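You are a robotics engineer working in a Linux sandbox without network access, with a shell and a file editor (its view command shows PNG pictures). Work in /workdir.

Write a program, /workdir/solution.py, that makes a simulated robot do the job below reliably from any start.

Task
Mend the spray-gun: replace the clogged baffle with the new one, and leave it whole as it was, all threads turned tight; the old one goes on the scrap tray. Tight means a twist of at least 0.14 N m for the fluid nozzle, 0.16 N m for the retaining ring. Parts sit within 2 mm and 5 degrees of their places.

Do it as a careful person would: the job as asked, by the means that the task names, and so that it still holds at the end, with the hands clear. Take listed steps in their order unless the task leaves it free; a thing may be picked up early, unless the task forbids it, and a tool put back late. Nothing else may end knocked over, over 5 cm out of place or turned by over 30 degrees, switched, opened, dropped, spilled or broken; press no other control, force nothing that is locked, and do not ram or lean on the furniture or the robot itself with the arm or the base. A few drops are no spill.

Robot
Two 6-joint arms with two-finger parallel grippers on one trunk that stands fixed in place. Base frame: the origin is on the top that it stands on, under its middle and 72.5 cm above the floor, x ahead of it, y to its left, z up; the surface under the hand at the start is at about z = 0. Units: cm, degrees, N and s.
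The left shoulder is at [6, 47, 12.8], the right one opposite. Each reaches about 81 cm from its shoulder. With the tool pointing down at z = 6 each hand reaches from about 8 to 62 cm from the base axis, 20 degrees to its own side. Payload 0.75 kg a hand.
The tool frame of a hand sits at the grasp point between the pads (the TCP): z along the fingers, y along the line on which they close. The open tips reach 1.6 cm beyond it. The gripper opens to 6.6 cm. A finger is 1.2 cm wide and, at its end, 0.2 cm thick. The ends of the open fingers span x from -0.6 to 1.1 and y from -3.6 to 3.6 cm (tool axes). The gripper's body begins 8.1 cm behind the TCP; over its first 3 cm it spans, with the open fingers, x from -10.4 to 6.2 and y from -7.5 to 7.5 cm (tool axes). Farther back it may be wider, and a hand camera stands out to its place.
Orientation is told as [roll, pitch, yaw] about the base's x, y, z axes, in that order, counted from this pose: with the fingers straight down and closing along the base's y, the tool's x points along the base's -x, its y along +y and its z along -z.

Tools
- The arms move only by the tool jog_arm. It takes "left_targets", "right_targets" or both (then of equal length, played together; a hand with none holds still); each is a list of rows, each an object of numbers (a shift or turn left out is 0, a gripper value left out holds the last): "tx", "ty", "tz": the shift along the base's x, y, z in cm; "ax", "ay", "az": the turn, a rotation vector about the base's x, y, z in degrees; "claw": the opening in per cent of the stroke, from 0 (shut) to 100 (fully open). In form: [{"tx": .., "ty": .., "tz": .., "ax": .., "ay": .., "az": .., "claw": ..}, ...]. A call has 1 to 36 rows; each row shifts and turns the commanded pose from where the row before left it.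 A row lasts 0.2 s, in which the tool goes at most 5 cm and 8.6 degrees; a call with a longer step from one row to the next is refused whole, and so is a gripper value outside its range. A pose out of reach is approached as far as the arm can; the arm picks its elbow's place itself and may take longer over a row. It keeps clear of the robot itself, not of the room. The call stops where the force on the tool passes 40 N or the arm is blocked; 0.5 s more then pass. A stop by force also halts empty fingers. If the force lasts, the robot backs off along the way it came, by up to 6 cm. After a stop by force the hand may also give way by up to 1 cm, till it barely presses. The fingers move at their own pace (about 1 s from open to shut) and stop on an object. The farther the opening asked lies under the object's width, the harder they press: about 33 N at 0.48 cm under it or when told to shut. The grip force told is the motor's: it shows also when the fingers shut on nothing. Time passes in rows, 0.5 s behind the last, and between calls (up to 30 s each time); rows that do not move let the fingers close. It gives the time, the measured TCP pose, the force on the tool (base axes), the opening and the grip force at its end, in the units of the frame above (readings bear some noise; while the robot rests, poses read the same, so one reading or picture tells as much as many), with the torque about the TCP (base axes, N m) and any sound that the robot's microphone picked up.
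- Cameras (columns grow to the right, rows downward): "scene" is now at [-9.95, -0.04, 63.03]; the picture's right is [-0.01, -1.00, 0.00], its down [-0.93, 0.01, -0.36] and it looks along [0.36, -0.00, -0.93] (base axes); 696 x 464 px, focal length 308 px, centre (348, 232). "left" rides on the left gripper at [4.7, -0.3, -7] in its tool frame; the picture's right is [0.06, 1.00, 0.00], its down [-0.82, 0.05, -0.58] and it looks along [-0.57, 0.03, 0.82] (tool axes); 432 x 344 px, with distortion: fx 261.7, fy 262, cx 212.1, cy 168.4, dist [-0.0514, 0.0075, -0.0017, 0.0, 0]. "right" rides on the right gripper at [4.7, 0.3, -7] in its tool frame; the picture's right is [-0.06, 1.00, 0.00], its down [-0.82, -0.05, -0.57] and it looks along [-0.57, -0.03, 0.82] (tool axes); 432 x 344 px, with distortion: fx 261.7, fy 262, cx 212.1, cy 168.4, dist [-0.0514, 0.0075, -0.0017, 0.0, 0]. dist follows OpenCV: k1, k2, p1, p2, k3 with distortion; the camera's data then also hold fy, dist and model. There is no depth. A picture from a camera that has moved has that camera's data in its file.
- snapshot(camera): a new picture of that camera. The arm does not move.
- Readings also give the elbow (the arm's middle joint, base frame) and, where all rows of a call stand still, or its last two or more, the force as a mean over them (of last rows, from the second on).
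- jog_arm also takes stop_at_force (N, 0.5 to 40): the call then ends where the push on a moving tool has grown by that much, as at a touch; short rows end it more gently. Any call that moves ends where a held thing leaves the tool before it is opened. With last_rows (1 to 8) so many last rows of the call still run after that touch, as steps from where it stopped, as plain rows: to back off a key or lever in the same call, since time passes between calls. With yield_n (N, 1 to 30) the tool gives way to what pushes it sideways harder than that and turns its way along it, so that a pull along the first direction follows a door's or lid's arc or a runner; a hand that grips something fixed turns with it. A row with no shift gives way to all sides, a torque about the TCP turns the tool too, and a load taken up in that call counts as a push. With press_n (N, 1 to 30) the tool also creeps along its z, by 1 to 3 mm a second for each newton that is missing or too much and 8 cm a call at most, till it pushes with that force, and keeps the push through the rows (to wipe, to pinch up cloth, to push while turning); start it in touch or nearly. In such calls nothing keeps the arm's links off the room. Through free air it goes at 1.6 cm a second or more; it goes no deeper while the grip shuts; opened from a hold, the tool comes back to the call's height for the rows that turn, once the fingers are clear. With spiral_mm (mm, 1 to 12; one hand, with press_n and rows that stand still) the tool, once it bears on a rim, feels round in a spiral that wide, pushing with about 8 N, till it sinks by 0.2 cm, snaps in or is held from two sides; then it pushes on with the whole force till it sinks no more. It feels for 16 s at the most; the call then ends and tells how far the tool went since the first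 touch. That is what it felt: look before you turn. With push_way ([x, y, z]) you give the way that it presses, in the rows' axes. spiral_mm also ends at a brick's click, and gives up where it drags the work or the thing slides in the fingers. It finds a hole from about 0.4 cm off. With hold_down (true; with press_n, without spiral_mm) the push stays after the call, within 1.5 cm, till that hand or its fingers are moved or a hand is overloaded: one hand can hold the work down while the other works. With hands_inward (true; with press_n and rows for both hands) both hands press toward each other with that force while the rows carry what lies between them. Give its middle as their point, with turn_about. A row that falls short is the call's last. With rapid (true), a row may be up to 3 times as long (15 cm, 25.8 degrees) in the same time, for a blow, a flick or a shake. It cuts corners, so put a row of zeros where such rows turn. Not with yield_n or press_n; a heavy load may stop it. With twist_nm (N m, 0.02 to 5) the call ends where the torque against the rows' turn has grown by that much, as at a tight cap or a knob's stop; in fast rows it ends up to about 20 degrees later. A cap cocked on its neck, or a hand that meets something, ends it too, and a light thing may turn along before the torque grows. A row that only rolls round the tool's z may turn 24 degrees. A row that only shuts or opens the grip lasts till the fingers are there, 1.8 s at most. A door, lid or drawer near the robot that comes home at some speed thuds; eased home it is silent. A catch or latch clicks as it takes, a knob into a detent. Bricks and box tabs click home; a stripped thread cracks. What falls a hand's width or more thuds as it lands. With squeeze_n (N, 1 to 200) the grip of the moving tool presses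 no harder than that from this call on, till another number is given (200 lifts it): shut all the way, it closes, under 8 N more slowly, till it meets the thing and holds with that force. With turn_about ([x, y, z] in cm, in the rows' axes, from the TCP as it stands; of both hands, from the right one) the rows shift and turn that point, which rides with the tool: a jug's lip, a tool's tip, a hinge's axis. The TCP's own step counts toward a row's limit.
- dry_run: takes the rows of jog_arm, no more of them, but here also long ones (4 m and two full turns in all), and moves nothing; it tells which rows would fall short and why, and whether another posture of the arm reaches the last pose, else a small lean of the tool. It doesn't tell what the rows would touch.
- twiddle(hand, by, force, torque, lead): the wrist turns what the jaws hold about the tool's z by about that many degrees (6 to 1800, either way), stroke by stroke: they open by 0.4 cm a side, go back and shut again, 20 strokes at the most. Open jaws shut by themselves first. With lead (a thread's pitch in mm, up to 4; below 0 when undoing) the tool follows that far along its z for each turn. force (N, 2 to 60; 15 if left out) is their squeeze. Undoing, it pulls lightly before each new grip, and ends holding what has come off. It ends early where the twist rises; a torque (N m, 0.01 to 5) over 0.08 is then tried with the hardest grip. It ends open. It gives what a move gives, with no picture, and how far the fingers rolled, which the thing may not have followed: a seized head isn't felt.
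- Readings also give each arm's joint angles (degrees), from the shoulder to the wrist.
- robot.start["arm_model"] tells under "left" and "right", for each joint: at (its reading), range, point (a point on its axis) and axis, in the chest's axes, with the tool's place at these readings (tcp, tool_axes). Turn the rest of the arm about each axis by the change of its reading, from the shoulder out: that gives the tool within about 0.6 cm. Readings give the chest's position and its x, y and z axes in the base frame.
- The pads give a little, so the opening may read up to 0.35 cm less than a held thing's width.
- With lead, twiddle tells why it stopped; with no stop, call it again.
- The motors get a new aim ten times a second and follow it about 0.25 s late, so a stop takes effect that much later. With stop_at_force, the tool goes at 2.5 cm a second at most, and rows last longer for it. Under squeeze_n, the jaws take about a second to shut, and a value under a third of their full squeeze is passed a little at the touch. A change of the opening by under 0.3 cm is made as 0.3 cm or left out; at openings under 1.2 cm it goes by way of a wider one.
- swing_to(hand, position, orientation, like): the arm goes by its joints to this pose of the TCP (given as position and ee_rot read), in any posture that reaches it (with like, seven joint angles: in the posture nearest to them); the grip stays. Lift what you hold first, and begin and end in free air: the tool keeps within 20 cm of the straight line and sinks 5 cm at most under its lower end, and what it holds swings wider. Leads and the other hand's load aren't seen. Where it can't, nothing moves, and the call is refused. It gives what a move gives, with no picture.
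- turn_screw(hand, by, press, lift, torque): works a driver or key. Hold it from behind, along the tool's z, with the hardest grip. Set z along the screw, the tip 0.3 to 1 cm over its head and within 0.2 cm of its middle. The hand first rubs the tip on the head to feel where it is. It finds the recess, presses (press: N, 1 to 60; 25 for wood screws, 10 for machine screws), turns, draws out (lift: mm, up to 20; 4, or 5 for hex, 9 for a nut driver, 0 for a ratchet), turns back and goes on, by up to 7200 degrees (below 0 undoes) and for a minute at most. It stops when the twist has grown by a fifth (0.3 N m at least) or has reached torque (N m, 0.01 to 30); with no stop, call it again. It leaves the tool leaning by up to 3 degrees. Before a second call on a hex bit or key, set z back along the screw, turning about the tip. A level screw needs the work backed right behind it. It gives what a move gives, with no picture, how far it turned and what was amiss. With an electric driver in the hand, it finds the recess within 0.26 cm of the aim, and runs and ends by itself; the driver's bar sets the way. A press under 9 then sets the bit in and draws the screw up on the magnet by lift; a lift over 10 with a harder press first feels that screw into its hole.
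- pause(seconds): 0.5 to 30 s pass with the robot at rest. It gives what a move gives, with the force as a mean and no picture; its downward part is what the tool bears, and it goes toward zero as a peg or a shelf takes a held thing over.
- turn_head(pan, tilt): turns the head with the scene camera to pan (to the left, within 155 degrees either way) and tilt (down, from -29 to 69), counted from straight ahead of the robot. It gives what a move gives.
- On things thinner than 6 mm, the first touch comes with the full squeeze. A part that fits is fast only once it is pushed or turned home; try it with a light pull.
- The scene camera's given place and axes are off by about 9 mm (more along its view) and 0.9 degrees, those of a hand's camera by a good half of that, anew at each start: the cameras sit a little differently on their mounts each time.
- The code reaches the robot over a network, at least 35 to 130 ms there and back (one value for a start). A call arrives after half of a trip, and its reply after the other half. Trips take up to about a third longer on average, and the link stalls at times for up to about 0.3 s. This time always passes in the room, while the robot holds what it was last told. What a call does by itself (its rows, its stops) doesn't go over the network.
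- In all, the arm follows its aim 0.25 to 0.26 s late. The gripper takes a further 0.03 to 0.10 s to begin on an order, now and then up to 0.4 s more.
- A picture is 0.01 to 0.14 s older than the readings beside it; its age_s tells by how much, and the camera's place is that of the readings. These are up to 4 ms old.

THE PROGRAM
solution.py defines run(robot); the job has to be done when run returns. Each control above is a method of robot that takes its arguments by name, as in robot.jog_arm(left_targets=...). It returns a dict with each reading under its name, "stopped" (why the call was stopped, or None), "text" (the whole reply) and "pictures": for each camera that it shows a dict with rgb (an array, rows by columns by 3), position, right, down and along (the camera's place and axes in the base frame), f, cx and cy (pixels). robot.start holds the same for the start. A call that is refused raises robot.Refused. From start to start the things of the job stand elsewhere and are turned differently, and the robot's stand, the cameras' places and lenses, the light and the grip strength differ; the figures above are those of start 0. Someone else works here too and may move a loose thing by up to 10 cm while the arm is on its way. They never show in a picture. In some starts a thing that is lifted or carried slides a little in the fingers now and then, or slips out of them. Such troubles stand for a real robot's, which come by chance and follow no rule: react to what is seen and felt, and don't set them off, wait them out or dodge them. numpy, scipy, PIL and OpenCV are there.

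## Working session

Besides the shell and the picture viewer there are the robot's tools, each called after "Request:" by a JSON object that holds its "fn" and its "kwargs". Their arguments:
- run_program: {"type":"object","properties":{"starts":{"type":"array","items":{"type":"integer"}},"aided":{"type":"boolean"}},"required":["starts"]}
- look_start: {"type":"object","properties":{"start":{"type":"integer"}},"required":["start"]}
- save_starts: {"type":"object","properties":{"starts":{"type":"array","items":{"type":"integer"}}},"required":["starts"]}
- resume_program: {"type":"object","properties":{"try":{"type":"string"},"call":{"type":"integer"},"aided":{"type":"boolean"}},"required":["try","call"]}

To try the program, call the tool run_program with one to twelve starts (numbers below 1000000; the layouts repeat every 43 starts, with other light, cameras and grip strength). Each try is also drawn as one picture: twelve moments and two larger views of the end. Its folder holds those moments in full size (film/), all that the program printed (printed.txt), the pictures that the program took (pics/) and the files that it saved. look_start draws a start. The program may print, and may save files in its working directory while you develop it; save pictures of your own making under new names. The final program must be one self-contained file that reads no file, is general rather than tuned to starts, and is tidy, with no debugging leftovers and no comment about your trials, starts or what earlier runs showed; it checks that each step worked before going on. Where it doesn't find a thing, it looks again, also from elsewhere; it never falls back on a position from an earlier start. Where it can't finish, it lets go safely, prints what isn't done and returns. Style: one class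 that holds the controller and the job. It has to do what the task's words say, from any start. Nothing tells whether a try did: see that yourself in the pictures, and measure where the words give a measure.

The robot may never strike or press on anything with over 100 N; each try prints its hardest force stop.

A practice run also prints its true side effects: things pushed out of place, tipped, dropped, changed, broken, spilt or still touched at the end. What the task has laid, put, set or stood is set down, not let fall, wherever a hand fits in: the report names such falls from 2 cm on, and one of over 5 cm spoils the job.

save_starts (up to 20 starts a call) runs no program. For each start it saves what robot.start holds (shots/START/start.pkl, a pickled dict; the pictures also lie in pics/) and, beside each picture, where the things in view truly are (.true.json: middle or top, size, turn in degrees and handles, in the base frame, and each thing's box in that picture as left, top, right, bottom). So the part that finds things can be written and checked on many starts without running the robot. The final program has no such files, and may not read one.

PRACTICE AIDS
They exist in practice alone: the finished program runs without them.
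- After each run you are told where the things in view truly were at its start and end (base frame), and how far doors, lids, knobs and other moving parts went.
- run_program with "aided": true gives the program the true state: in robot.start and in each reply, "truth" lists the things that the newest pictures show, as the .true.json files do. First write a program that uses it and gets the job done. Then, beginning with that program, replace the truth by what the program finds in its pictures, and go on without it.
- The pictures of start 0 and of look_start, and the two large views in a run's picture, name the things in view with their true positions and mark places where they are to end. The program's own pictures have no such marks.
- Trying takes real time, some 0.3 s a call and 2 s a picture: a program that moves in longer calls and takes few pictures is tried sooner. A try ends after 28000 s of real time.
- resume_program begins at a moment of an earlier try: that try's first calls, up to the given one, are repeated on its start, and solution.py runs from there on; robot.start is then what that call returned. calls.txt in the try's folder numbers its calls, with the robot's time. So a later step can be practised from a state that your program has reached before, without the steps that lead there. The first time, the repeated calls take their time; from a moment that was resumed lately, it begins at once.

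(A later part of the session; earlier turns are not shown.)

```bash
cd /workdir && sed -n 1,420p job.py
```

```text
    def calibrate_mount(self, arm):
        """Finds how the camera sits on the hand from the fingertips in its picture."""
        view = self.look(arm)
        view.blocked[:] = 0
        tips = self.fingers(self.opening(arm), False)
        ends = [(np.vstack([X[3:] + (0, 0, 0.5), X[3:] - (0, 0, 1)]), None) for X in tips]
        x, score, _ = self.fit(view, [(X, DARK) for X in tips] + ends, inv(arm.given_mount), np.eye(6) * 0.5 ** 2, 10)
        if score > 0.8:
            arm.mount = inv(self.step(x)) @ arm.given_mount
        return score > 0.8

    def sight(self, arm, view, least=0.4):
        """Finds the gun in a hand's picture and improves that arm's calibration by it."""
        def pose_at(cal):
            return inv(self.tool(arm, view.q, cal) @ arm.mount) @ self.gun_place

        here = self.tool(arm, view.q)[:3, 3]
        keep = np.r_[np.ones(12), np.full(6, np.exp(-(norm(here - arm.seen_at) / 25) ** 1.5))]
        arm.cal, arm.seen_at = arm.cal * keep, here
        arm.cov = arm.cov * np.outer(keep, keep) + np.diag((1 - keep ** 2) * np.r_[np.zeros(12), SLACK ** 2])
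        pose = pose_at(arm.cal)
        H = np.array([self.unstep(inv(pose) @ pose_at(arm.cal + 0.01 * e)) / 0.01 for e in np.eye(18)]).T
        cov = H @ arm.cov @ H.T + H[:, 12:] @ np.diag(JITTER ** 2) @ H[:, 12:].T
        x, score, information = self.fit(view, self.gun(), pose, cov, 12 if np.trace(cov[:3, :3]) > 1 else 3)
        if score < least:
            return False
        gain = arm.cov @ H.T @ inv(cov)
        arm.cal = arm.cal + gain @ x
        arm.cov = arm.cov - gain @ (cov - inv(inv(cov) + information / 2)) @ gain.T
        view.pose = self.tool(arm, view.q) @ arm.mount
        return True

    def measure(self, view, solids, place, spread, count=5):
        """The pose of a thing that is known to about this spread along and about its own axes, and how well it fits."""
        x, score, _ = self.fit(view, solids, inv(view.pose) @ place, np.diag(np.square(spread, dtype=float)), count)
        return place @ self.step(x), score

    def check_hold(self, arm):
        """Takes a picture and measures in it how the held part sits between the fingers."""
        view, solids = self.look(arm), self.shape(arm.held)
        self.check_grip(arm)
        axes = np.kron(np.eye(2), arm.hold[:3, :3])
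        pose, results = inv(arm.mount) @ arm.hold, []
        for doubt, spread in ((0, (0.15, 0.04, 0.12, 0.5, 0.8, 8)), (0.08, (0.4, 0.08, 0.4, 1, 7, 12))):
            x, score, _ = self.fit(view, solids, pose, axes.T @ np.diag(np.square(spread)) @ axes, 3)
            results.append((score - doubt, x))
        score, x = max(results, key=lambda r: r[0])
        if score > 0.4:
            arm.hold = arm.hold @ self.step(x)
        self.block(view, [X for X, _ in self.placed(inv(arm.mount) @ arm.hold, solids)], 7)
        return view

    def holds(self, arm):
        return -0.45 < self.opening(arm) - PARTS[arm.held].width < 0.05

    def check_grip(self, arm):
        if not self.holds(arm):
            raise RuntimeError("the %s isn't between the fingers" % arm.held)

    # the table
    def plan(self, view, z):
        """The picture's colours as seen from above on the level z; zero where it doesn't show that level."""
        X = self.apply(inv(view.pose) @ self.world, TABLE + (0, 0, z))
        at = self.project(view, X).astype(np.float32)
        image = cv2.remap(view.image, at, None, cv2.INTER_LINEAR)
        image[..., 0] = np.maximum(image[..., 0], 0.4)
        image[..., 1:] /= image[..., :1] + 0.02
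        return image * (cv2.remap(1 - view.blocked, at, None, cv2.INTER_NEAREST) * (X[..., 2] > 1))[..., None]

    def patches(self, mask, least):
        """The points of each patch of a plan that covers so many square centimetres, the largest first."""
        count, labels, sizes, _ = cv2.connectedComponentsWithStats(mask.astype(np.uint8))
        order = sorted(range(1, count), key=lambda i: -sizes[i, 4])
        return [self.apply(self.world, TABLE[labels == i]) for i in order if sizes[i, 4] > 16 * least]

    def scene(self):
        view = self.view(self.call("snapshot", camera="scene")["pictures"]["scene"])
        view.pose = self.world @ view.given @ self.scene_error
        for arm in (self.left, self.right):
            T, _, points = self.forward(arm, self.joints(arm))
            cube = self.box(*[(-4, 4)] * 3)
            links = [np.vstack([points[i] + cube, points[j] + cube]) for i, j in ((0, 2), (2, 4))]
            links += [self.apply(T, X) for X in self.fingers(STROKE) + [self.box((-7, 7), (-8, 8), (-7, -21))]]
            self.block(view, [self.apply(inv(view.given), X) for X in links])
        return view

    def find_gun(self, view):
        """Puts the origin of all places under the gun's axis. Its handle is the purple thing."""
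        top, found = self.plan(view, 7), []
        for X in self.patches((top[..., 1] > 0.15) & (top[..., 1] < 0.6) & (top[..., 2] < -0.15), 5)[:4]:
            along = np.linalg.svd(X - X.mean(axis=0), full_matrices=False)[2][0]
            for way in (along, -along):
                guess = self.rigid(X.mean(axis=0) + 7 * way, (0, 0, np.degrees(np.arctan2(-way[0], way[1]))))
                found.append(self.measure(view, self.gun(), guess, (1, 1.5, 0.7, 0.7, 0.7, 5), 8))
        place, score = max(found, key=lambda f: f[1], default=(None, 0))
        if score < 0.65:
            return False
        eye, foot = view.pose[:3, 3], place[:3, 3]
        self.world = self.rigid(-(eye + (foot - eye) * eye[2] / (eye[2] - foot[2])))
        self.gun_place = self.rigid(turn=(0, 0, self.yaw_of(place)))
        view.pose = self.gun_place @ inv(place) @ view.pose
        self.scene_error = inv(self.world @ view.given) @ view.pose
        return True

    def find_leaflet(self, view):
        """Its foot is the straight front edge of the large pale patch."""
        top = self.plan(view, 0)
        pale = (top[..., 0] > 0.68) & (top[..., 1] + top[..., 2] < 0.27)
        for X in self.patches(cv2.morphologyEx(pale.astype(np.uint8), cv2.MORPH_OPEN, np.ones((3, 3))), 150)[:1]:
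            options = []
            for yaw in range(-50, 51):
                Y = self.apply(self.rigid(turn=(0, 0, -yaw)), X)
                front = np.sort(Y[:, 0])[30]
                foot = Y[np.abs(Y[:, 0] - front - 0.4) < 0.6, 1]
                options.append((len(foot), yaw, front, np.percentile(foot, (1, 99)).mean()))
            _, yaw, front, middle = max(options)
            self.leaflet = self.rigid(turn=(0, 0, yaw)) @ self.rigid((front, middle, 0))

    def find_tray(self, view):
        top, guesses = self.plan(view, 1.5), [] if self.tray is None else [self.tray]
        solids = [(np.vstack([self.box((-6.5, 6.5), (-5, 5), (2.8,)), self.box((-6.2, 6.2), (-4.7, 4.7), (0,))]), RED)]
        for X in self.patches((top[..., 1] > 0.6) & (top[..., 2] < 0.3), 25)[:1]:
            centre, _, yaw = cv2.minAreaRect(X[:, :2].astype(np.float32))
            guesses += [self.rigid((*centre, 0), (0, 0, yaw + turn)) for turn in (0, 90)]
        found = [self.measure(view, solids, guess, (1.5, 1.5, 0.2, 0.5, 0.5, 6)) for guess in guesses]
        place, score = max(found, key=lambda f: f[1], default=(None, 0))
        if score > 0.6:
            self.tray = self.rigid((*place[:2, 3], 0), (0, 0, self.yaw_of(place)))
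        return score > 0.6

    def hide_fixtures(self, view):
        solids = [X for X, _ in self.placed(self.gun_place, self.gun()[5:])]
        solids += [self.apply(self.world, self.lathe((4.8, 0), (4.8, 4), (3, 10), n=12))]
        solids += [self.apply(self.world, self.lathe((10, 0), (10, 3), (7, 12), at=arm.points[0], n=12)) for arm in (self.left, self.right)]
        if self.leaflet is not None:
            solids.append(self.apply(self.leaflet, np.array([(z / 2, y, z) for y in (-21, 21) for z in (0, 26.5)])))
        self.block(view, [self.apply(inv(view.pose), X) for X in solids], 2)

    def shows(self, view, name, place):
        """Whether nothing hides a part at this place from a camera."""
        X = self.apply(inv(view.pose) @ place, self.shape(name)[0][0])
        at = np.round(self.project(view, X)).astype(int)
        return np.all((at > 0) & (at < view.size)) and not view.blocked[at[:, 1], at[:, 0]].any()

    def locate(self, view, name, level=0.0):
        """A part's place and tilt, or None. Its last place and patches of its colour are tried against its shape."""
        part, X, found = PARTS[name], self.apply(self.world, TABLE + (0, 0, level)), []
        last = self.lying.get(name)

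        def near(place, radius):
            return norm((X - place[:3, 3])[..., :2], axis=2) < radius

        def judge(guess, tilt, credit):
            own, solids = self.resting(name, tilt), self.shape(name)
            eye = (inv(guess @ own) @ view.pose)[:3, 3] - (0, 0, part.waist)
            if eye[2] < 0:
                solids = solids[::-1] + [(self.lathe((part.bore, 0)), DARK)]
            if tilt and abs(eye[2]) < 0.25 * norm(eye):
                solids = [solid for solid in solids if np.ptp(solid[0][:, 2])]
            place, score = self.measure(view, self.placed(own, solids), guess, (0.5, 0.5, 0.25, 0.6, 0.6, 10), 4)
            if score + credit > 0.42:
                found.append((score + credit + 0.5 * inside[near(place, 0.3)].max(initial=0), place, tilt))

        top = self.plan(view, level + min(part.height, 0.4 * part.height + 0.6))
        like = np.exp(-0.5 * np.square((top - part.colour) / (0.25 if name in self.fallen else 0.16, 0.1, 0.13)).sum(axis=2))
        for other in self.lying.keys() - {name}:
            like[near(self.lying[other], PARTS[other].width / 2 + 0.3)] = 0
        size = int(part.width * 3)
        inside = cv2.blur(like, (size, size))
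        stands_out = inside - cv2.blur(like, (3 * size, 3 * size))
        for place in self.vacant:
            stands_out[near(place, 2)] = 0
        ways = [(0, yaw) for yaw in {CAP: (0, 45, 90, 135), NEW: (0, 22)}.get(name, (0,))]
        ways += [(tilt, yaw) for tilt in part.tilts * (name in self.fallen) for yaw in range(0, 360 if tilt < 180 else 1, 30)]
        if last is not None:
            stands_out *= near(last, 13)
            judge(last, self.fallen.get(name, 0), 0.03 if name in self.fallen else 0.1)
        for tried in range(5):
            peak = np.unravel_index(stands_out.argmax(), like.shape)
            sure = max([f[0] for f in found], default=0) > 0.9 and (tried or name not in self.fallen)
            if sure or stands_out[peak] < 0.1:
                break
            stands_out[near(self.rigid(X[peak]), part.width)] = 0
            doubt = last is not None and norm(X[peak] - last[:3, 3]) > 2 and not self.shows(view, name, last)
            for tilt, yaw in ways:
                judge(self.rigid(X[peak], (0, 0, yaw)), tilt, -0.2 * doubt)
        score, place, tilt = max(found, key=lambda f: f[0], default=(0, None, 0))
        return (self.rigid(place[:3, 3], (0, 0, self.yaw_of(place))), tilt) if score > 0.65 else None

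    def missing(self):
        return [name for name in PARTS if name not in [*self.fitted, *self.lying, self.left.held, self.right.held]]

    def survey(self):
        """Looks from the head where the loose things are now. How a fallen part lies is left to a closer look."""
        view = self.scene()
        self.hide_fixtures(view)
        self.find_tray(view)
        for name in [name for name in self.lying if not self.fallen.get(name)] + self.missing():
            found = self.locate(view, name)
            if found and (name not in self.lying or norm((found[0] - self.lying[name])[:2, 3]) > 1.5):
                self.lying[name] = self.rigid((0, 0, -found[0][2, 3])) @ found[0]

    def look_round(self, found):
        """Surveys the table with the head turned this way and that until something is found."""
        for pan, tilt in HEAD_POSES:
            self.call("turn_head", pan=pan, tilt=tilt)
            self.survey()
            if found():
                break
        self.call("turn_head", pan=HEAD_POSES[0][0], tilt=HEAD_POSES[0][1])
        return found()

    def search(self, name):
        """Looks for a part from the head with the arms out of the way, then from the hands."""
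        for arm in (self.left, self.right):
            self.retire(arm)
        self.look_round(lambda: name in self.lying)
        for arm in (self.left, self.right):
            for x, y, yaw in ((18, 30, -90), (18, 16, -90), (30, 24, -135), (20, 20, 0), (22, 22, -180), (16, 12, 60)):
                poses = None if name in self.lying else self.way_to(arm, self.world @ self.upright((x, y * arm.hand, 27), yaw * arm.hand), 20)
                if poses:
                    self.follow(arm, poses)
                    self.spot(arm, name)
            self.retire(arm)
        if name not in self.lying:
            self.fallen[name], self.vacant = 0, []
            raise RuntimeError("the %s wasn't found" % name)

    def lose_track(self, name):
        self.vacant.append(self.lying.pop(name))
        self.misses += 1
        if name in self.fallen:
            self.fallen[name] = 0

    # room to move
    def hand_points(self, gap):
        X, share = self.fingers(gap)[0], np.linspace(0, 1, 4)[:, None, None]
        finger = (X[[0, 1, 2, 3, 3, 4, 4]] * share + X[[4, 3, 3, 6, 7, 5, 8]] * (1 - share)).reshape(-1, 3)
        rail = self.box((-3.5, 0, 3.5), np.linspace(-7.5, 7.5, 7), (-8.1, -13))
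        cameras = self.box((-10.4, -8, -5.5), (-3.2, 0, 3.2), (-8.1, -13)), self.box((3.5, 6.5), (-2.2, 0, 2.2), (-6.2, -10))
        return np.vstack([finger, finger * (1, -1, 1), rail, *cameras, self.box((-3.5, 3.5), (-3.5, 3.5), (-17, -21))])

    def room(self, X, but=None):
        """For each set of points, about how far it keeps from all that stands on the table."""
        def post(foot, radius, top):
            return np.maximum(norm(X[..., :2] - foot[:2], axis=-1) - radius, X[..., 2] - top)

        def block(place, low, high):
            Y = self.apply(inv(place), X)
            return np.maximum(low - Y, Y - high).max(axis=-1)

        trunk = self.world[:3, 3]
        mast = norm((X + np.maximum(0, X[..., 2:] - 10) * (0.33, 0, 0) - trunk)[..., :2], axis=-1) - 2.2
        gaps = [trunk[0] + AHEAD - X[..., 0], mast, post(trunk, 3, 10), post(trunk, 4.7, 4), post(np.zeros(3), 2.4, 17),
                block(self.gun_place, (-3.1, 0, 5), (1.2, 5.1, 9)), block(self.gun_place, (-3.8, -15.5, 0), (3.8, 0, 8.8)),
                block(self.gun_place, (-5, -13.6, -9), (5, 4.5, 0.7))]
        gaps += [post(trunk + arm.points[0], *size) for arm in (self.left, self.right) for size in ((11, 4), (9, 18))]
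        gaps += [post(place[:3, 3], PARTS[name].width / 2, PARTS[name].height)
                 for name, place in self.lying.items() if name != but]
        if self.tray is not None:
            hollow = block(self.tray, (-5.8, -4.3, -9), (5.8, 4.3, 9))
            gaps.append(np.maximum(block(self.tray, (-6.5, -5, -9), (6.5, 5, 2.8)), -hollow))
        if self.leaflet is not None:
            gaps.append(block(self.leaflet @ self.rigid(turn=(0, 25, 0)), (0, -22, -30), (30, 22, 30)))
        return np.min(gaps, axis=0).min(axis=-1)

    def raised(self, T, by=0.0, least=-99.0):
        return self.moved(T, np.r_[0, 0, max(by, least - T[2, 3]), 0, 0, 0])

    def way_to(self, arm, goal, detours=200):
        """A way to a pose that keeps clear of things and is within reach: the lowest plain one, or else a detour."""
        X, here = self.hand_points(max(self.opening(arm), 5)), self.tool(arm)
        if arm.held:
            X = np.vstack([X, self.apply(arm.hold, self.shape(arm.held)[0][0][::4])])
        ways = [(first, [], last) for first in (0, 10, OVERHEAD) for last in (0, 10, OVERHEAD)] + [(27, [], 27)]
        yaws = sorted(self.yaw_of(T, -65 * arm.hand) for T in (here, goal))
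        for _ in range(detours):
            first, last, z, yaw = self.random.uniform((5, 5, 12, yaws[0] - 30), (25, 25, 29, yaws[1] + 30))
            via = self.random.normal((here + goal)[:2, 3] / 2 + (0, 6 * arm.hand), 9)
            ways.append((first, [self.upright((*via, z), yaw)], last))
        best, least = None, -np.inf
        for tried, (first, via, last) in enumerate(ways):
            poses = self.route(arm, [self.raised(here, least=first), *via, self.raised(goal, least=last), goal])
            room = self.room(np.array([self.apply(T, X) for T in [here] + poses]))
            wanted = min(3, room[0], room[-1]) - 0.3
            if room.min() > max(least, min(1, wanted - 0.6)) and self.joints_for(arm, poses) is not None:
                best, least = poses, room.min()
            if least > wanted - tried / 50:
                break
        return best

    def travel(self, arm, goal, gap=None):
        poses = self.way_to(arm, goal)
        if poses is None:
            raise RuntimeError("there is no clear way")
        self.follow(arm, poses, gap)

    def retire(self, arm):
        rest = self.world @ self.upright((25, 44 * arm.hand, 30), 0)
        if norm((rest - self.tool(arm))[:3, 3]) > 8:
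            self.travel(arm, rest)

    def grasp(self, name, foot, yaw, lean=0):
        """The tool's pose with the part in the middle of the pads and the fingertips just over its foot."""
        sin, cos = np.sin(np.radians(lean)), np.cos(np.radians(lean))
        ahead = (0.22 + max(sin / 2, 0)) * cos - 1.2 * sin
        height = PARTS[name].grasp + TIP * (cos - 1) + max(1.1 * sin, -0.6 * sin)
        return self.rigid(foot, (0, 0, yaw)) @ self.upright((ahead, 0, height), 0, lean)

    def grasp_lying(self, name, yaw, lean):
        """A grasp on the table. A part that has toppled is taken at its waist, and the yaw counts from its axis."""
        place, tilt = self.lying[name], self.fallen.get(name)
        if not tilt:
            return self.grasp(name, place[:3, 3], yaw, lean)
        waist = self.apply(self.resting(name, tilt), np.array([0, 0, PARTS[name].waist]))
        return place @ self.upright(waist, yaw, lean) @ self.rigid((-0.3, 0, -1))

    def best_grasp(self, arm, name):
        """The yaw and lean with room round them that are nearest to the usual ones, or to a toppled part's axis."""
        tilt, X, options = self.fallen.get(name), self.hand_points(PARTS[name].width + 1.8), []
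        if tilt:
            yaws = range(0, 360, 180 if tilt < 180 else 30)
            ways = [(-lean * (1 if yaw >= 180 else -1) / 10, yaw, lean) for yaw in yaws for lean in range(-36, 37, 12)]
        else:
            usual = -90 * arm.hand + (name == CAP) * self.yaw_of(self.lying[name])
            ways = [(abs(turn) / 90 + abs(lean) / 8, usual + turn * arm.hand, lean)
                    for lean in (0, 15, -15, 30, 42) for turn in range(-165, 181, 15)]
        for cost, yaw, lean in ways:
            T = self.grasp_lying(name, yaw, lean)
            room = self.room(np.array([self.apply(self.raised(T, z), X) for z in (0, 3, 6, 9)]), name).min()
            if room > -0.2:
                options.append((cost + 4 * max(0, 1.8 - room) + self.misses * self.random.random(), yaw, lean))
        for _, yaw, lean in sorted(options):
            if self.reaches(arm, self.grasp_lying(name, yaw, lean)):
                return yaw, lean
        self.lose_track(name)
        raise RuntimeError("the %s can't be reached" % name)

    def reaches(self, arm, T):
        return self.joints_for(arm, self.route(arm, [self.raised(T, 9), T], 8)) is not None

    def free_spot(self, arm, leans=(0,)):
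        """A place near the gun, a yaw and a lean at which the hand has room to set its part down."""
        name = arm.held
        spots = np.array([(x, y * arm.hand, 0) for x in range(-34, 25, 2) for y in range(-4, 36)], float)
        from_shoulder = norm((spots - self.apply(self.world, arm.points[0]))[:, :2], axis=1)
        fit = (from_shoulder > 20) & (from_shoulder < 50) & (spots[:, 0] - self.world[0, 3] > -10)
        spots, from_shoulder = spots[fit], from_shoulder[fit]
        cost = norm(spots, axis=1) + 1.5 * np.maximum(0, 27 - from_shoulder)
        cost += 1.5 * np.maximum(0, 18 - norm(spots - self.world[:3, 3], axis=1))
        for other, place in self.lying.items():
            cost += 4 * np.maximum(0, (11 if other == NEW else 8) - norm(spots - place[:3, 3], axis=1))
        for lean in leans:
            options = []
            for turn in (0, -45, 45, -90, 90) + (135, 180, -135) * bool(lean):
                yaw = (turn - 90) * arm.hand
                X = self.apply(self.grasp(name, (0, 0, 0), yaw, lean), self.hand_points(PARTS[name].width + 1.8))
                X = np.vstack([X, self.lathe((3, 0), n=8)])
                room = np.min([self.room(spots[:, None] + X + (0, 0, z)) for z in (0, 8, 16)], axis=0)
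                options += [(cost[i] + 8 * max(0, 3 - room[i]) + abs(turn) / 10, i, yaw) for i in np.flatnonzero(room > 1)]
            for _, i, yaw in sorted(options)[:200]:
                T = self.grasp(name, spots[i], yaw, lean)
                if self.reaches(arm, T) and self.way_to(arm, self.raised(T, 6), 20):
                    return spots[i], yaw, lean
        raise RuntimeError("there is no room for the %s" % name)

    # handling
    def push(self, arm):
        return self.now[arm.name + "_ft_force"][2]

    def lower(self, arm, goal, step=0.2, force=8):
        """Sinks by small steps towards a pose, steering against drift; tells whether something bore the tool."""
        z, drift = self.tool(arm)[2, 3], np.zeros(2)
        while z > goal[2, 3] + 0.01:
            z = max(goal[2, 3], z - step)
            self.follow(arm, [self.moved(goal, np.r_[-drift, z - goal[2, 3], 0, 0, 0])], free=False)
            T = self.tool(arm)
            drift, short = np.clip(drift + 0.5 * (T - goal)[:2, 3], -0.15, 0.15), T[2, 3] - z
            if self.push(arm) > force + 8 or short > 0.15 and self.push(arm) > force or short > 0.6:
                return True
        return False

    def close_on(self, arm, name, place):
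        arm.held, arm.hold = name, inv(self.tool(arm)) @ place
        self.follow(arm, [self.tool(arm)], free=False, slack=True)
        self.grip(arm, 0)
        arm.hold[1, 3] = 0
        if not self.holds(arm):
            self.let_go(arm)
            raise RuntimeError("the fingers didn't get the %s" % name)

    def let_go(self, arm):
        self.follow(arm, [self.tool(arm)], free=False, slack=True)
        gap, arm.held = PARTS[arm.held].width + 1.4, None
        self.grip(arm, gap)

    def sink_to(self, arm, T):
        if self.go(arm, T, pace=0.6, stop_at_force=18):
            raise RuntimeError("the fingers met something")

    def spot(self, arm, name):
        """Looks for a part from the hand; tells how far it is from where it was thought to be, or None."""
        view = self.look(arm)
        self.hide_fixtures(view)
        found = self.locate(view, name)
        if not found:
            return None
        before, self.lying[name] = self.lying.get(name, found[0]), found[0]
        if name in self.fallen:
            self.fallen[name] = found[1]
        return norm((found[0] - before)[:2, 3])

    def pick_up(self, arm, name):
        """Comes down on a part, looking on the way, and breaks off if it lies otherwise than planned for."""
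        if name not in self.lying:
            self.search(name)
        part, tilt, way = PARTS[name], self.fallen.get(name, 0), self.best_grasp(arm, name)

        def pose(z):
            return self.raised(self.grasp_lying(name, *way), z)
```

```bash
cd /workdir && sed -n 420,830p job.py
```

```text
            return self.raised(self.grasp_lying(name, *way), z)

        def stays(within):
            before, shift = pose(0), self.spot(arm, name)
            if shift is None:
                self.lose_track(name)
                return False
            return shift < within and self.fallen.get(name, 0) == tilt and norm(self.gap_between(before, pose(0))[3:]) < 15 * within

        self.travel(arm, pose(8), min(STROKE, part.width + 1.8))
        if not stays(2):
            return
        self.go(arm, pose((part.width if tilt else part.height) + 0.8), pace=1.5)
        if not stays(1):
            return
        self.sink_to(arm, pose(0.55))
        if not tilt and not stays(0.8):
            return
        self.trim(arm, pose(0.4), 0.08, 0.12, 0.7)
        self.lower(arm, pose(0))
        self.close_on(arm, name, self.lying[name] @ self.resting(name, tilt))
        del self.lying[name], self.vacant[:]
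        self.go(arm, self.raised(self.tool(arm), 5), pace=1)
        if tilt:
            self.lay_down(arm, (-1 if way[0] >= 180 else 1) * np.array([38, 26, 14, 0]))
        else:
            self.misses = 0
            self.fallen.pop(name, None)
            self.check_hold(arm)

    def carrying(self, arm, foot, yaw):
        """The tool's pose at this yaw that has the held part upright on a point."""
        T = self.rigid(foot) @ inv(arm.hold)
        return self.rigid(foot, (0, 0, yaw - self.yaw_of(T))) @ inv(arm.hold)

    def set_down(self, arm, foot, yaw):
        name = arm.held
        self.check_hold(arm)
        self.go(arm, self.carrying(arm, foot + (0, 0, 2.5), yaw), pace=1.5, stop_at_force=18)
        self.check_hold(arm)
        self.sink_to(arm, self.carrying(arm, foot + (0, 0, 0.9), yaw))
        landed = self.lower(arm, self.carrying(arm, foot - (0, 0, 1.5), yaw))
        self.check_grip(arm)
        place = self.tool(arm) @ arm.hold
        if not landed or place[2, 3] > foot[2] + 0.75:
            raise RuntimeError("the %s doesn't stand where it should" % name)
        self.follow(arm, [self.raised(self.tool(arm), 0.12)], free=False)
        self.let_go(arm)
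        self.lying[name] = self.rigid(place[:3, 3], (0, 0, self.yaw_of(place)))
        self.go(arm, self.raised(self.tool(arm), 7), pace=1.5)
        self.spot(arm, name)

    def park(self, arm):
        self.survey()
        foot, yaw, _ = self.free_spot(arm)
        self.travel(arm, self.carrying(arm, foot + (0, 0, 6), yaw))
        self.set_down(arm, foot, yaw)

    def lay_down(self, arm, leans=(0,)):
        """Lowers a part, however it sits in the fingers, until the table bears it, and lets it settle there."""
        name, (foot, yaw, lean) = arm.held, self.free_spot(arm, leans)
        T = self.grasp(name, foot, yaw, lean)
        self.travel(arm, self.raised(T, 6))
        self.sink_to(arm, self.raised(T, 3))
        self.lower(arm, self.raised(T, -1.5), 0.25)
        self.let_go(arm)
        self.lying[name], self.fallen[name] = self.rigid(foot), 0
        self.go(arm, self.raised(self.tool(arm), 8), pace=1.5)
        self.spot(arm, name)

    # work on the gun
    def calibrate(self, arm, stations):
        for x, yaw, lean in stations:
            for aside in (0, 0, 0), (1, 1, 1), (-1, -1, 2):
                self.travel(arm, self.upright(np.add(x, aside), yaw, lean))
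                if self.sight(arm, self.look(arm), 0.48):
                    break
            else:
                raise RuntimeError("the gun isn't where it was seen")

    def centre(self, arm, view):
        """The bare nozzle shows best where the axis is; from then on the arm's calibration is kept."""
        part = PARTS[NOZZLE]
        place, score = self.measure(view, self.shape(NOZZLE), self.rigid((0, 0, part.seat)), (0.15, 0.15, 0.1, 0.3, 0.3, 3))
        if score > 0.55:
            arm.cal[6:9] -= place[:3, 3] + part.height / 2 * place[:3, 2] - (0, 0, part.seat + part.height / 2)
        arm.centred = True

    def hover(self, arm, name, z, yaw, lean=0):
        """Brings the open fingers just over a part on the gun and gives the picture from there."""
        T = self.grasp(name, (0, 0, z), yaw, lean)
        self.travel(arm, self.raised(T, least=20), PARTS[name].width + 1.5)
        if not arm.centred:
            self.sight(arm, self.look(arm))
        self.go(arm, self.raised(T, 2.2), pace=1.5)
        view = self.look(arm)
        if not arm.centred and self.sight(arm, view) and name == NOZZLE:
            self.centre(arm, view)
        return view

    def reach_for(self, arm, name, z, yaw, lean=0):
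        self.hover(arm, name, z, yaw, lean)
        T = self.grasp(name, (0, 0, z), yaw, lean)
        self.sink_to(arm, self.raised(T, 0.15))
        self.trim(arm, T, 0.08, 0.1, 0.7)
        self.close_on(arm, name, self.rigid((0, 0, z)) @ self.gun_place)

    def take_deeper(self, arm):
        """Eases the grip, sinks until the fingertips meet the ledge under the part, and grips again just over it."""
        part = PARTS[arm.held]
        self.grip(arm, part.width + 0.15)
        self.lower(arm, self.raised(self.tool(arm), -0.6), 0.15)
        for _ in range(4):
            self.follow(arm, [self.raised(self.tool(arm), 0.13)], free=False)
            if self.grip(arm, 0) < part.width - 0.1:
                break
            self.grip(arm, part.width + 0.4)
        self.close_on(arm, arm.held, self.rigid((0, 0, part.seat)))

    def take_hold_again(self, arm, z, yaw):
        name = arm.held
        self.let_go(arm)
        start = self.yaw_of(self.tool(arm))
        self.follow(arm, [self.grasp(name, (0, 0, z), y) for y in np.linspace(start, yaw, int(abs(yaw - start) / 8) + 2)[1:]])
        self.trim(arm, self.grasp(name, (0, 0, z), yaw), 0.1, 0.12, 1)
        self.close_on(arm, name, self.rigid((0, 0, z)))

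    def turn(self, arm, start, end, press=0.0, pace=7.5, **options):
        """Turns the held part about its axis, following its thread; press is how far it is led below that."""
        foot, pitch = (self.tool(arm) @ arm.hold)[:3, 3] - (0, 0, press), PARTS[arm.held].pitch
        yaws = np.linspace(start, end, int(np.ceil(abs(end - start) / pace)) + 1)
        poses = [self.upright(foot + (0, 0, (y - start) / 360 * pitch), y) @ self.rigid(-arm.hold[:3, 3]) for y in yaws]
        stopped = self.follow(arm, poses, free=False, slack=not press, **options)
        self.check_grip(arm)
        return stopped

    def comes_free(self, arm):
        start = self.tool(arm)
        for rise in np.arange(0.2, 1.3, 0.2):
            self.follow(arm, [self.raised(start, rise)], free=False)
            risen = self.tool(arm)[2, 3] - start[2, 3]
            if self.push(arm) < -12:
                break
            if risen > 0.5:
                return True
        self.follow(arm, [start], free=False, slack=True)
        return False

    def take_off(self, arm, name, yaw=-90, lean=0):
        part = PARTS[name]
        self.reach_for(arm, name, part.seat + self.undone * part.pitch, -100 if part.pitch else yaw, lean)
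        if name == OLD and not self.misses:
            self.take_deeper(arm)
        while part.pitch:
            self.turn(arm, -100, 80)
            self.undone += 0.5
            if self.undone >= 2.5 and self.comes_free(arm):
                break
            if self.undone > 7:
                raise RuntimeError("the %s doesn't come off" % name)
            self.take_hold_again(arm, part.seat + min(self.undone, 3) * part.pitch, -100)
        T = self.tool(arm)
        self.go(arm, self.raised(T, part.entry + 0.6 - (T @ arm.hold)[2, 3]), pace=0.4, free=False)
        self.fitted.remove(name)
        self.turns.setdefault(name, min(self.undone, 3))
        self.undone, self.loose, self.misses = 0, False, 0
        self.go(arm, self.raised(self.tool(arm), least=OVERHEAD), pace=1)
        self.check_hold(arm)

    def take_off_baffle(self, arm):
        self.retire(self.left)
        self.calibrate(arm, [((0, -15, 26), 80, 5), ((0, -10, 22), 80, 15)])
        leans = [a for a in (10, 18, 26, 34) if self.joints_for(arm, self.route(arm, [self.upright((0, 1, 23), 80, a)])) is not None]
        if not leans:
            raise RuntimeError("the gun is out of reach")
        self.calibrate(arm, [((0, -5, 21), 80, leans[0])])
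        self.take_off(arm, OLD, 80, leans[0])

    def scrap(self, arm):
        self.survey()
        before = self.tray
        self.travel(arm, self.carrying(arm, before[:3, 3] + (0, 0, 10), 60))
        if not self.find_tray(self.check_hold(arm)) and not self.misses:
            self.misses += 1
            self.retire(arm)
        elif norm((self.tray - before)[:2, 3]) < 2.5:
            self.set_down(arm, self.tray[:3, 3] + (0, 0, 0.4), 60)
            self.misses = 0
            self.retire(arm)

    def aim(self, arm, z, aside=(0, 0)):
        """The tool's pose that has the held part on the gun's axis, turned as it belongs."""
        T = self.carrying(arm, (*aside, z), -90)
        period = {CAP: 180, NEW: 45}.get(arm.held)
        off = (self.yaw_of(self.gun_place) - self.yaw_of(T @ arm.hold) + 10) % period - 10 if period else 0
        return self.carrying(arm, (*aside, z), off - 90)

    def put_on(self, arm):
        name, part = arm.held, PARTS[arm.held]
        rest = part.seat + 3 * part.pitch
        self.travel(arm, self.raised(self.aim(arm, 0), least=OVERHEAD))
        self.check_hold(arm)
        self.go(arm, self.aim(arm, 17.3 if name == RING else part.entry + 1.5), pace=1.5)
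        self.check_hold(arm)
        if name == RING:
            self.trim(arm, self.aim(arm, 17.1), 0.1, 0.15, 0.7)
        self.sink_to(arm, self.aim(arm, part.entry + 0.4))
        for attempt in range(14):
            self.check_hold(arm)
            aside = 0.022 * np.sqrt(2 * attempt) * np.array([np.cos(2.4 * attempt), np.sin(2.4 * attempt)])
            self.trim(arm, self.aim(arm, part.entry + 0.18, aside), 0.03, 0.08, 0.6)
            if name != RING:
                self.dip(arm, 0.4)
                aside = (self.tool(arm) @ arm.hold)[:2, 3]
            for force in 8, 12, 16:
                self.lower(arm, self.aim(arm, rest - 0.6, aside), force=force)
                self.check_grip(arm)
                *aside, z = (self.tool(arm) @ arm.hold)[:3, 3]
                if z < rest + 0.25:
                    self.mounted(name)
                    return
                if z > part.entry - 0.6:
                    break
            self.go(arm, self.aim(arm, part.entry + 0.35), pace=0.4, free=False)
        raise RuntimeError("the %s doesn't go on" % name)

    def mounted(self, name):
        self.fitted.append(name)
        self.loose, self.undone = PARTS[name].pitch > 0 and NEW in self.fitted, self.turns.get(name, 0)

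    def dip(self, arm, by):
        """Sinks by the shoulder alone, which at the gun's height adds no sideways drift."""
        q = self.joints(arm)
        q[1] -= by / self.forward(arm, q)[1][2, 1]
        self.drive(arm, [q], free=False)

    def twist(self, arm):
        return self.now[arm.name + "_torque"][2]

    def screw_down(self, arm):
        """Gives the top part one stroke: in one go while it is far from its seat, then by steps that feel the twist."""
        name = self.fitted[-1]
        part, yaw = PARTS[name], 80
        z = part.seat + max(self.undone, 0) * part.pitch
        if arm.held:
            self.take_hold_again(arm, z, yaw)
        else:
            self.reach_for(arm, name, z, yaw)
        while yaw > -100 and self.loose:
            step = min(yaw + 100, max(360 * (self.undone - 0.2), 8 if self.twist(arm) < 0.2 else 2.5))
            self.turn(arm, yaw, yaw - step, 0.35 if self.undone > 0.4 else 0.1)
            yaw, self.undone = yaw - step, self.undone - step / 360
            if self.twist(arm) > part.twist:
                self.call("pause", seconds=0.5)
                self.loose = self.twist(arm) < part.twist - 0.02
        if self.undone > 0.4 and not self.loose or self.undone < -4:
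            self.let_go(arm)
            self.undone, self.loose = np.clip(self.undone, 0, 3), False
            self.clear(arm)
            self.take_off(arm, name)
        elif name == RING and self.undone == 1:
            self.clear(arm)
            self.straighten_cap(arm)

    def cap_turn(self, arm):
        """How far the horns of the cap are turned from their place."""
        view, seat = self.hover(arm, CAP, PARTS[CAP].seat, -90), self.rigid((0, 0, PARTS[CAP].seat)) @ self.gun_place
        top = [(self.lathe((1.55, 0.9), (1.55, 1.95)), None), (self.lathe((1.54, 2.05)), LIGHT)] + self.shape(CAP)[2:]
        found = [self.measure(view, top, seat @ self.rigid(turn=(0, 0, yaw)), (0.1, 0.1, 0.1, 0.3, 0.3, 10), 3) for yaw in range(-75, 90, 25)]
        place, score = max(found, key=lambda f: f[1])
        if score < 0.4:
            raise RuntimeError("the air cap isn't seen on the gun")
        return (self.yaw_of(inv(seat) @ place) + 90) % 180 - 90

    def straighten_cap(self, arm, within=2.5):
        for _ in range(4):
            off = self.cap_turn(arm)
            if abs(off) < within:
                return True
            self.reach_for(arm, CAP, PARTS[CAP].seat + 0.5, off / 2 - 70)
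            self.turn(arm, off / 2 - 70, -off / 2 - 70, pace=2)
            self.clear(arm)
        return False

    # the job
    def begin(self):
        for arm in (self.left, self.right):
            self.go(arm, self.upright((25, 44 * arm.hand, 32), 0), gap=STROKE)
        for pan, tilt in HEAD_POSES:
            self.call("turn_head", pan=pan, tilt=tilt)
            view = self.scene()
            if self.find_gun(view):
                break
        else:
            raise RuntimeError("the gun wasn't found")
        self.find_leaflet(view)
        if not self.look_round(lambda: self.tray is not None):
            raise RuntimeError("the scrap tray wasn't found")
        for arm in (self.left, self.right):
            self.calibrate_mount(arm)
        self.calibrate(self.left, [((0, 9, 27), -90, 0), ((0, 4, 22.5), -90, 0), ((-4, 0, 23), 0, 0), ((0, -3, 21.5), 80, 0),
                                   ((0, 2, 20.5), -90, 0)])

    def clear(self, arm):
        """Lifts the hand out from among things; what is on the gun is let go first."""
        if arm.held in self.fitted:
            self.let_go(arm)
        T = self.tool(arm)
        height = OVERHEAD if norm(T[:2, 3]) < 4 else 10
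        if T[2, 3] < height - 1.5:
            self.go(arm, self.raised(T, least=height), pace=1)

    def recover(self, arm):
        """After a trouble the hand ends empty and clear, and a part that it lost is looked for on the gun."""
        name, lost = arm.held, arm.held and arm.held not in self.fitted and self.opening(arm) < 0.5
        if lost:
            arm.held, self.fallen[name] = None, 0
        self.clear(arm)
        if arm.held:
            self.lay_down(arm)
        elif lost and norm(self.tool(arm)[:2, 3]) < 10:
            rest = PARTS[name].seat + 3 * PARTS[name].pitch
            self.travel(arm, self.upright((0, 0, OVERHEAD), self.yaw_of(self.tool(arm)), 26 * (arm is self.right)), STROKE)
            found = self.locate(self.look(arm), name, rest)
            if found and not found[1] and norm(found[0][:3, 3] - (0, 0, rest)) < 0.5:
                del self.fallen[name]
                self.mounted(name)

    def scrapped(self):
        """A baffle that fell into the tray is to be set down anew, unless the hand can't get at it."""
        inside = OLD in self.lying and np.all(np.abs((inv(self.tray) @ self.lying[OLD])[:2, 3]) < (6, 4.5))
        return inside and (OLD not in self.fallen or self.misses > 2)

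    def next_step(self):
        """Does what the state of the work calls for; tells whether there was anything to do."""
        left, right, lost = self.left, self.right, [name for name in self.missing() if name != OLD]
        if self.loose:
            self.screw_down(left)
            return True
        for arm in (left, right):
            self.clear(arm)
        if right.held:
            self.scrap(right)
        elif OLD in self.fitted and left.held:
            self.park(left)
        elif lost:
            self.search(lost[0])
        elif self.fitted == [OLD]:
            self.take_off_baffle(right)
        elif OLD in self.fitted:
            self.take_off(left, self.fitted[-1])
        elif left.held:
            self.put_on(left)
        else:
            self.retire(right)
            self.survey()
            if len(self.fitted) < 5:
                self.pick_up(left, (NEW, SEAL, NOZZLE, CAP, RING)[len(self.fitted)])
            elif not self.scrapped():
                self.retire(left)
                self.pick_up(right, OLD)
            else:
                if not self.straighten_cap(left, 3):
                    print("Not done: the air cap's horns aren't straight.")
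                self.retire(left)
                return False
        return True

    def work(self):
        troubles = 0
        for _ in range(200):
            try:
                if not self.next_step():
                    return
            except (RuntimeError, self.robot.Refused) as trouble:
                troubles, self.misses = troubles + 1, self.misses + 1
                if troubles > 15 or self.misses > 6:
                    raise
                print("Trying again: %s." % trouble)
                for arm in (self.left, self.right):
                    with suppress(RuntimeError, self.robot.Refused):
                        self.recover(arm)
        raise RuntimeError("the work doesn't get on")

    def give_up(self, trouble):
        print("Giving up: %s." % trouble)
        for arm in (self.left, self.right):
            for action in (self.recover, self.retire):
                with suppress(RuntimeError, self.robot.Refused):
                    action(arm)
        if not self.scrapped():
            print("Not done: the clogged baffle isn't on the scrap tray.")
        for name in (NEW, SEAL, NOZZLE, CAP, RING):
            if name not in self.fitted:
                print("Not done: the %s isn't on the gun." % name)
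        if self.fitted and (self.loose or self.undone > 0.4):
            print("Not done: the %s isn't tight." % self.fitted[-1])

    def run(self):
        try:
            self.begin()
            self.work()
        except (RuntimeError, self.robot.Refused) as trouble:
            self.give_up(trouble)
```

```bash
cd /workdir && cat dev.py x2.py x3.py mk.py t26.py; ls runs
```

```text
import pickle, time, traceback
np.set_printoptions(precision=2, suppress=True, linewidth=220)
LOG = open('log.txt', 'w')
def say(*a): print(*a, file=LOG, flush=True)
class Dev(SprayGunJob):
    def __init__(self, robot):
        self.log = []; self.views = []; self.tr = {t['name']: t for t in robot.start.get('truth', [])}; self.depth = 0; self.scores = []
        self.g = np.array(self.tr['air cap']['centre']) * (1, 1, 0) if 'air cap' in self.tr else np.zeros(3)
        self.layout = min(LAYOUTS, key=lambda s: norm(np.array(LAYOUTS[s]) - self.tr['new baffle']['centre'][:2])) if 'new baffle' in self.tr else -1
        self.n0 = 0; self.last = dict(self.tr); self.handled = set()
        super().__init__(robot)
    def call(self, name, **k):
        if getattr(self, 'latest', None): self.latest[1].pose = self.latest[0].pose
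        o = super().call(name, **k)
        self.log.append((name, k, {a: b for a, b in o.items() if a != 'pictures'}))
        if o.get('truth'):
            self.tr = {t['name']: t for t in o['truth']}
            for n, t in self.tr.items():
                b = self.last.get(n)
                if b and n not in (self.left.held, self.right.held) and n not in self.handled and norm(np.subtract(b['centre'], t['centre'])) > .6: self.say('!! MOVED', n, b['centre'], t['centre'], t['tilt'])
                self.last[n] = t; self.handled.discard(n)
        self.handled |= {self.left.held, self.right.held}
        extra = {a: b for a, b in o.items() if not a.startswith(('left', 'right', 'chest', 'head', 'text', 'truth', 'pictures', 'time', 'stops so', 'stopped in')) and b}
        if extra: self.say('!', name, extra)
        return o
    def say(self, *a): say('%4d %6.1f' % (self.n0 + len(self.log), self.now['time_s']), '  ' * self.depth, *a)
    def keep(self, v, arm=None):
        w, v = v, Record(**{k: x for k, x in vars(v).items() if k != 'image'})
        self.views.append(v); v.n = len(self.log); v.truth = self.tr; v.fitted = list(self.fitted); v.arm = arm.name if arm else 'scene'; v.world = self.world
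        v.lying = dict(self.lying); v.fallen = dict(self.fallen)
        if arm: v.gap = self.opening(arm); v.tool = self.tool(arm, v.q); v.mount = arm.mount; v.held = arm.held; v.hold = arm.hold.copy(); v.cal = arm.cal.copy(); v.cov = arm.cov.copy()
        self.latest = w, v
        return w
    def look(self, arm): return self.keep(super().look(arm), arm)
    def scene(self): return self.keep(super().scene())
    def fit(self, *a, **k):
        r = super().fit(*a, **k); self.scores.append(round(float(r[1]), 2)); return r
    def show(self, arm, tag=''):
        o = self.now; h = arm.name; T = self.tool(arm); R = T[:3, :3]
        self.say(tag, 'p', T[:3, 3], 'zax', np.degrees(R[:2, 2]), 'yaw %.1f' % self.yaw_of(T), 'F', o[h + '_ft_force'], 'Tz', o[h + '_torque'][2], 'gap', o[h + '_finger_gap'], o[h + '_grasp_force'])
    def true(self, n):
        t = self.tr.get(n)
        return 'true %s %.2f yaw %s tilt %s' % ((np.array(t['centre']) - self.g)[:2], t['foot_top_z'][0], t['yaw'], t['tilt']) if t else 'true ?'
    def sight(self, arm, view, *a):
        self.scores = []; p = self.tool(arm); r = super().sight(arm, view, *a)
        self.say('sight', len(self.views) - 1, r, self.scores, 'change', self.gap_between(p, self.tool(arm)), 'at', self.tool(arm)[:3, 3]); return r
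    def check_hold(self, arm):
        self.scores = []; r = super().check_hold(arm); P = self.tool(arm) @ arm.hold
        self.say('hold', len(self.views) - 1, arm.held, self.scores, 'in hand', arm.hold[:3, 3], 'ax', np.degrees(arm.hold[:2, 2]), 'gap', self.opening(arm), 'est', P[:3, 3], 'yaw %.1f' % self.yaw_of(P), self.true(arm.held)); return r
    def locate(self, view, name, *a):
        self.scores = []; r = super().locate(view, name, *a)
        self.say('locate', len(self.views) - 1, self.views[-1].arm, name, *a, sorted(self.scores)[::-1][:3], r and (r[0][:3, 3], round(self.yaw_of(r[0])), r[1]), self.true(name)); return r
    def next_step(self):
        n = len(self.fitted), self.loose
        try: r = super().next_step()
        except Exception as e:
            self.depth = 0; self.say('!! ERROR', e); say(traceback.format_exc()); raise
        if len(self.fitted) > n[0] or n[1]:
            self.call('snapshot', camera='left'); self.say('placed', self.fitted[-1], self.loose, round(self.undone * 360), self.true(self.fitted[-1]), '| cap', self.true(CAP))
        return r
    def trim(self, arm, goal, *a):
        n = len(self.log); r = super().trim(arm, goal, *a)
        self.say('trim', r, len(self.log) - n, self.gap_between(goal, self.tool(arm))); return r
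    def centre(self, arm, view):
        self.scores = []; c = arm.cal.copy(); super().centre(arm, view); self.say('centre', self.scores, (arm.cal - c)[6:9])
    def cap_turn(self, arm):
        self.scores = []; r = super().cap_turn(arm); self.say('cap_turn', len(self.views) - 1, '%.1f' % r, self.scores, self.true(CAP)); return r
    def save(self):
        pickle.dump((self.log, [{k: v for k, v in vars(w).items() if k != 'image'} for w in self.views],
                     {k: v for k, v in vars(self).items() if k in ('world', 'left', 'right', 'g', 'gun_place', 'leaflet', 'tray')}), open('dev.pkl', 'wb'))
def traced(name, after=False):
    def f(self, *a, **k):
        arm = a[0] if a and isinstance(a[0], Record) and hasattr(a[0], 'axes') else None
        args = [x[:3, 3] if isinstance(x, np.ndarray) and x.shape == (4, 4) else x for x in a if not isinstance(x, Record)]
        if not after: self.say('>', name, *args)
        self.depth += not after; self.scores = []
        try: r = getattr(SprayGunJob, name)(self, *a, **k)
        finally: self.depth -= not after
        if after and arm: self.show(arm, '%s %s -> %s' % (name, ' '.join(str(np.round(x, 2)) if not isinstance(x, str) else x for x in args), r))
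        elif after: self.say(name, r, self.scores)
        return r
    setattr(Dev, name, f)
for n in 'pick_up set_down park take_off take_off_baffle scrap put_on screw_down begin survey search calibrate straighten_cap lay_down recover take_deeper give_up'.split():
    if hasattr(SprayGunJob, n): traced(n)
for n in 'close_on let_go sink_to lower turn comes_free dip calibrate_mount find_gun find_tray travel best_grasp free_spot'.split():
    if hasattr(SprayGunJob, n): traced(n, True)
def run(robot):
    J = Dev(robot)
    say('layout', J.layout, J.g)
    try:
        J.run(); print('end', len(J.log), J.fitted, J.loose, J.scrapped())
    except Exception as e:
        say(traceback.format_exc()); print('crashed', len(J.log), repr(e))
    finally: J.save()

class Drop(Dev):
    slips = 0; rng = None; turning = False
    def turn(self, *a, **k):
        self.turning = True
        try: return super().turn(*a, **k)
        finally: self.turning = False
    def call(self, name, **k):
        if self.rng is None: self.rng = np.random.default_rng(int(1000 * abs(self.now['left_ft_force'][0]) + 77 * sum(self.now['left_position']) + SEED) % 100000)
        for arm in (self.left, self.right):
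            rows = k.get(arm.name + '_targets')
            if rows and arm.held and self.holds(arm) and len(rows) >= 4 and not self.turning and self.slips < MOST and not any('claw' in r for r in rows):
                at = self.rng.geometric(RATE) - 1
                if at < len(rows):
                    self.slips += 1
                    at = max(at - 1, 0)
                    rows = [dict(r) for r in rows[:at + 3]]
                    rows[at]['claw'] = 100 * (self.opening(arm) + .7) / STROKE
                    super().call(name, **{arm.name + '_targets': rows})
                    super().call('pause', seconds=1)
                    o = super().call(name, **{arm.name + '_targets': [{'claw': 0}]})
                    super().call('pause', seconds=2); super().call('snapshot', camera='scene')
                    self.say('!! DROP', arm.held, self.tool(arm)[:3, 3], self.fitted, self.opening(arm), self.true(arm.held))
                    return dict(o, stopped='the held thing left the tool')
        return super().call(name, **k)
SEED, MOST, RATE = 1, 4, 1 / 70
def run(robot):
    J = Drop(robot)
    say('layout', J.layout, J.g)
    try:
        J.run(); print('end', len(J.log), J.slips, J.fitted, J.loose, J.scrapped())
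    except Exception as e:
        say(traceback.format_exc()); print('crashed', len(J.log), repr(e))
    finally: J.save()
import sys
from tools import truth
src=open('core.py').read()+'\n'+open('job.py').read()
open('full.py','w').write(src)
L={s:truth(s)['new baffle']['centre'][:2] for s in range(20)}
open('solution.py','w').write(src+'\nLAYOUTS=%r\n'%L+open('dev.py').read()+''.join(open(f).read() for f in sys.argv[1:]))
import sys,re
f,pat=sys.argv[1],sys.argv[2]; before,after=int(sys.argv[3]),int(sys.argv[4])
L=[l.rstrip() for l in open('runs/%s/log.txt'%f) if re.match(r'\s*\d+ +\d+\.\d ',l)]
tr=re.compile(r'find_tray|> survey|trim |> recover')
L=[l for l in L if not tr.search(l)]
hide=sys.argv[5] if len(sys.argv)>5 else 'XXXX'
L=[l for l in L if not re.search(hide,l)]
shown=set()
for i,l in enumerate(L):
    if re.search(pat,l):
        for k in range(max(0,i-before),min(len(L),i+after+1)):
            if k not in shown:
                if k-1 not in shown: print('...')
                shown.add(k); print(re.sub(r' +',' ',re.sub(r'np.float64|np.int64|array| F \[.*?\] Tz \S+','',L[k]))[:200])
015_start0
015_start1
015_start12
015_start13
015_start19
015_start2
015_start3
015_start4
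015_start5
015_start6
015_start7
015_start8
016_start0
016_start1
016_start12
016_start13
016_start19
016_start2
016_start3
016_start4
016_start5
016_start6
016_start7
016_start8
017_start45
017_start46
017_start48
017_start50
017_start52
017_start53
017_start54
017_start57
017_start58
017_start59
017_start60
017_start61
019_start100
019_start103
019_start86
019_start87
019_start88
019_start90
019_start92
019_start95
019_start97
019_start98
020_start20
020_start21
020_start22
020_start23
020_start24
020_start25
020_start26
020_start27
020_start28
020_start29
020_start30
021_start106
021_start107
021_start108
021_start109
021_start110
021_start111
021_start112
021_start113
021_start114
021_start115
021_start116
021_start129
```

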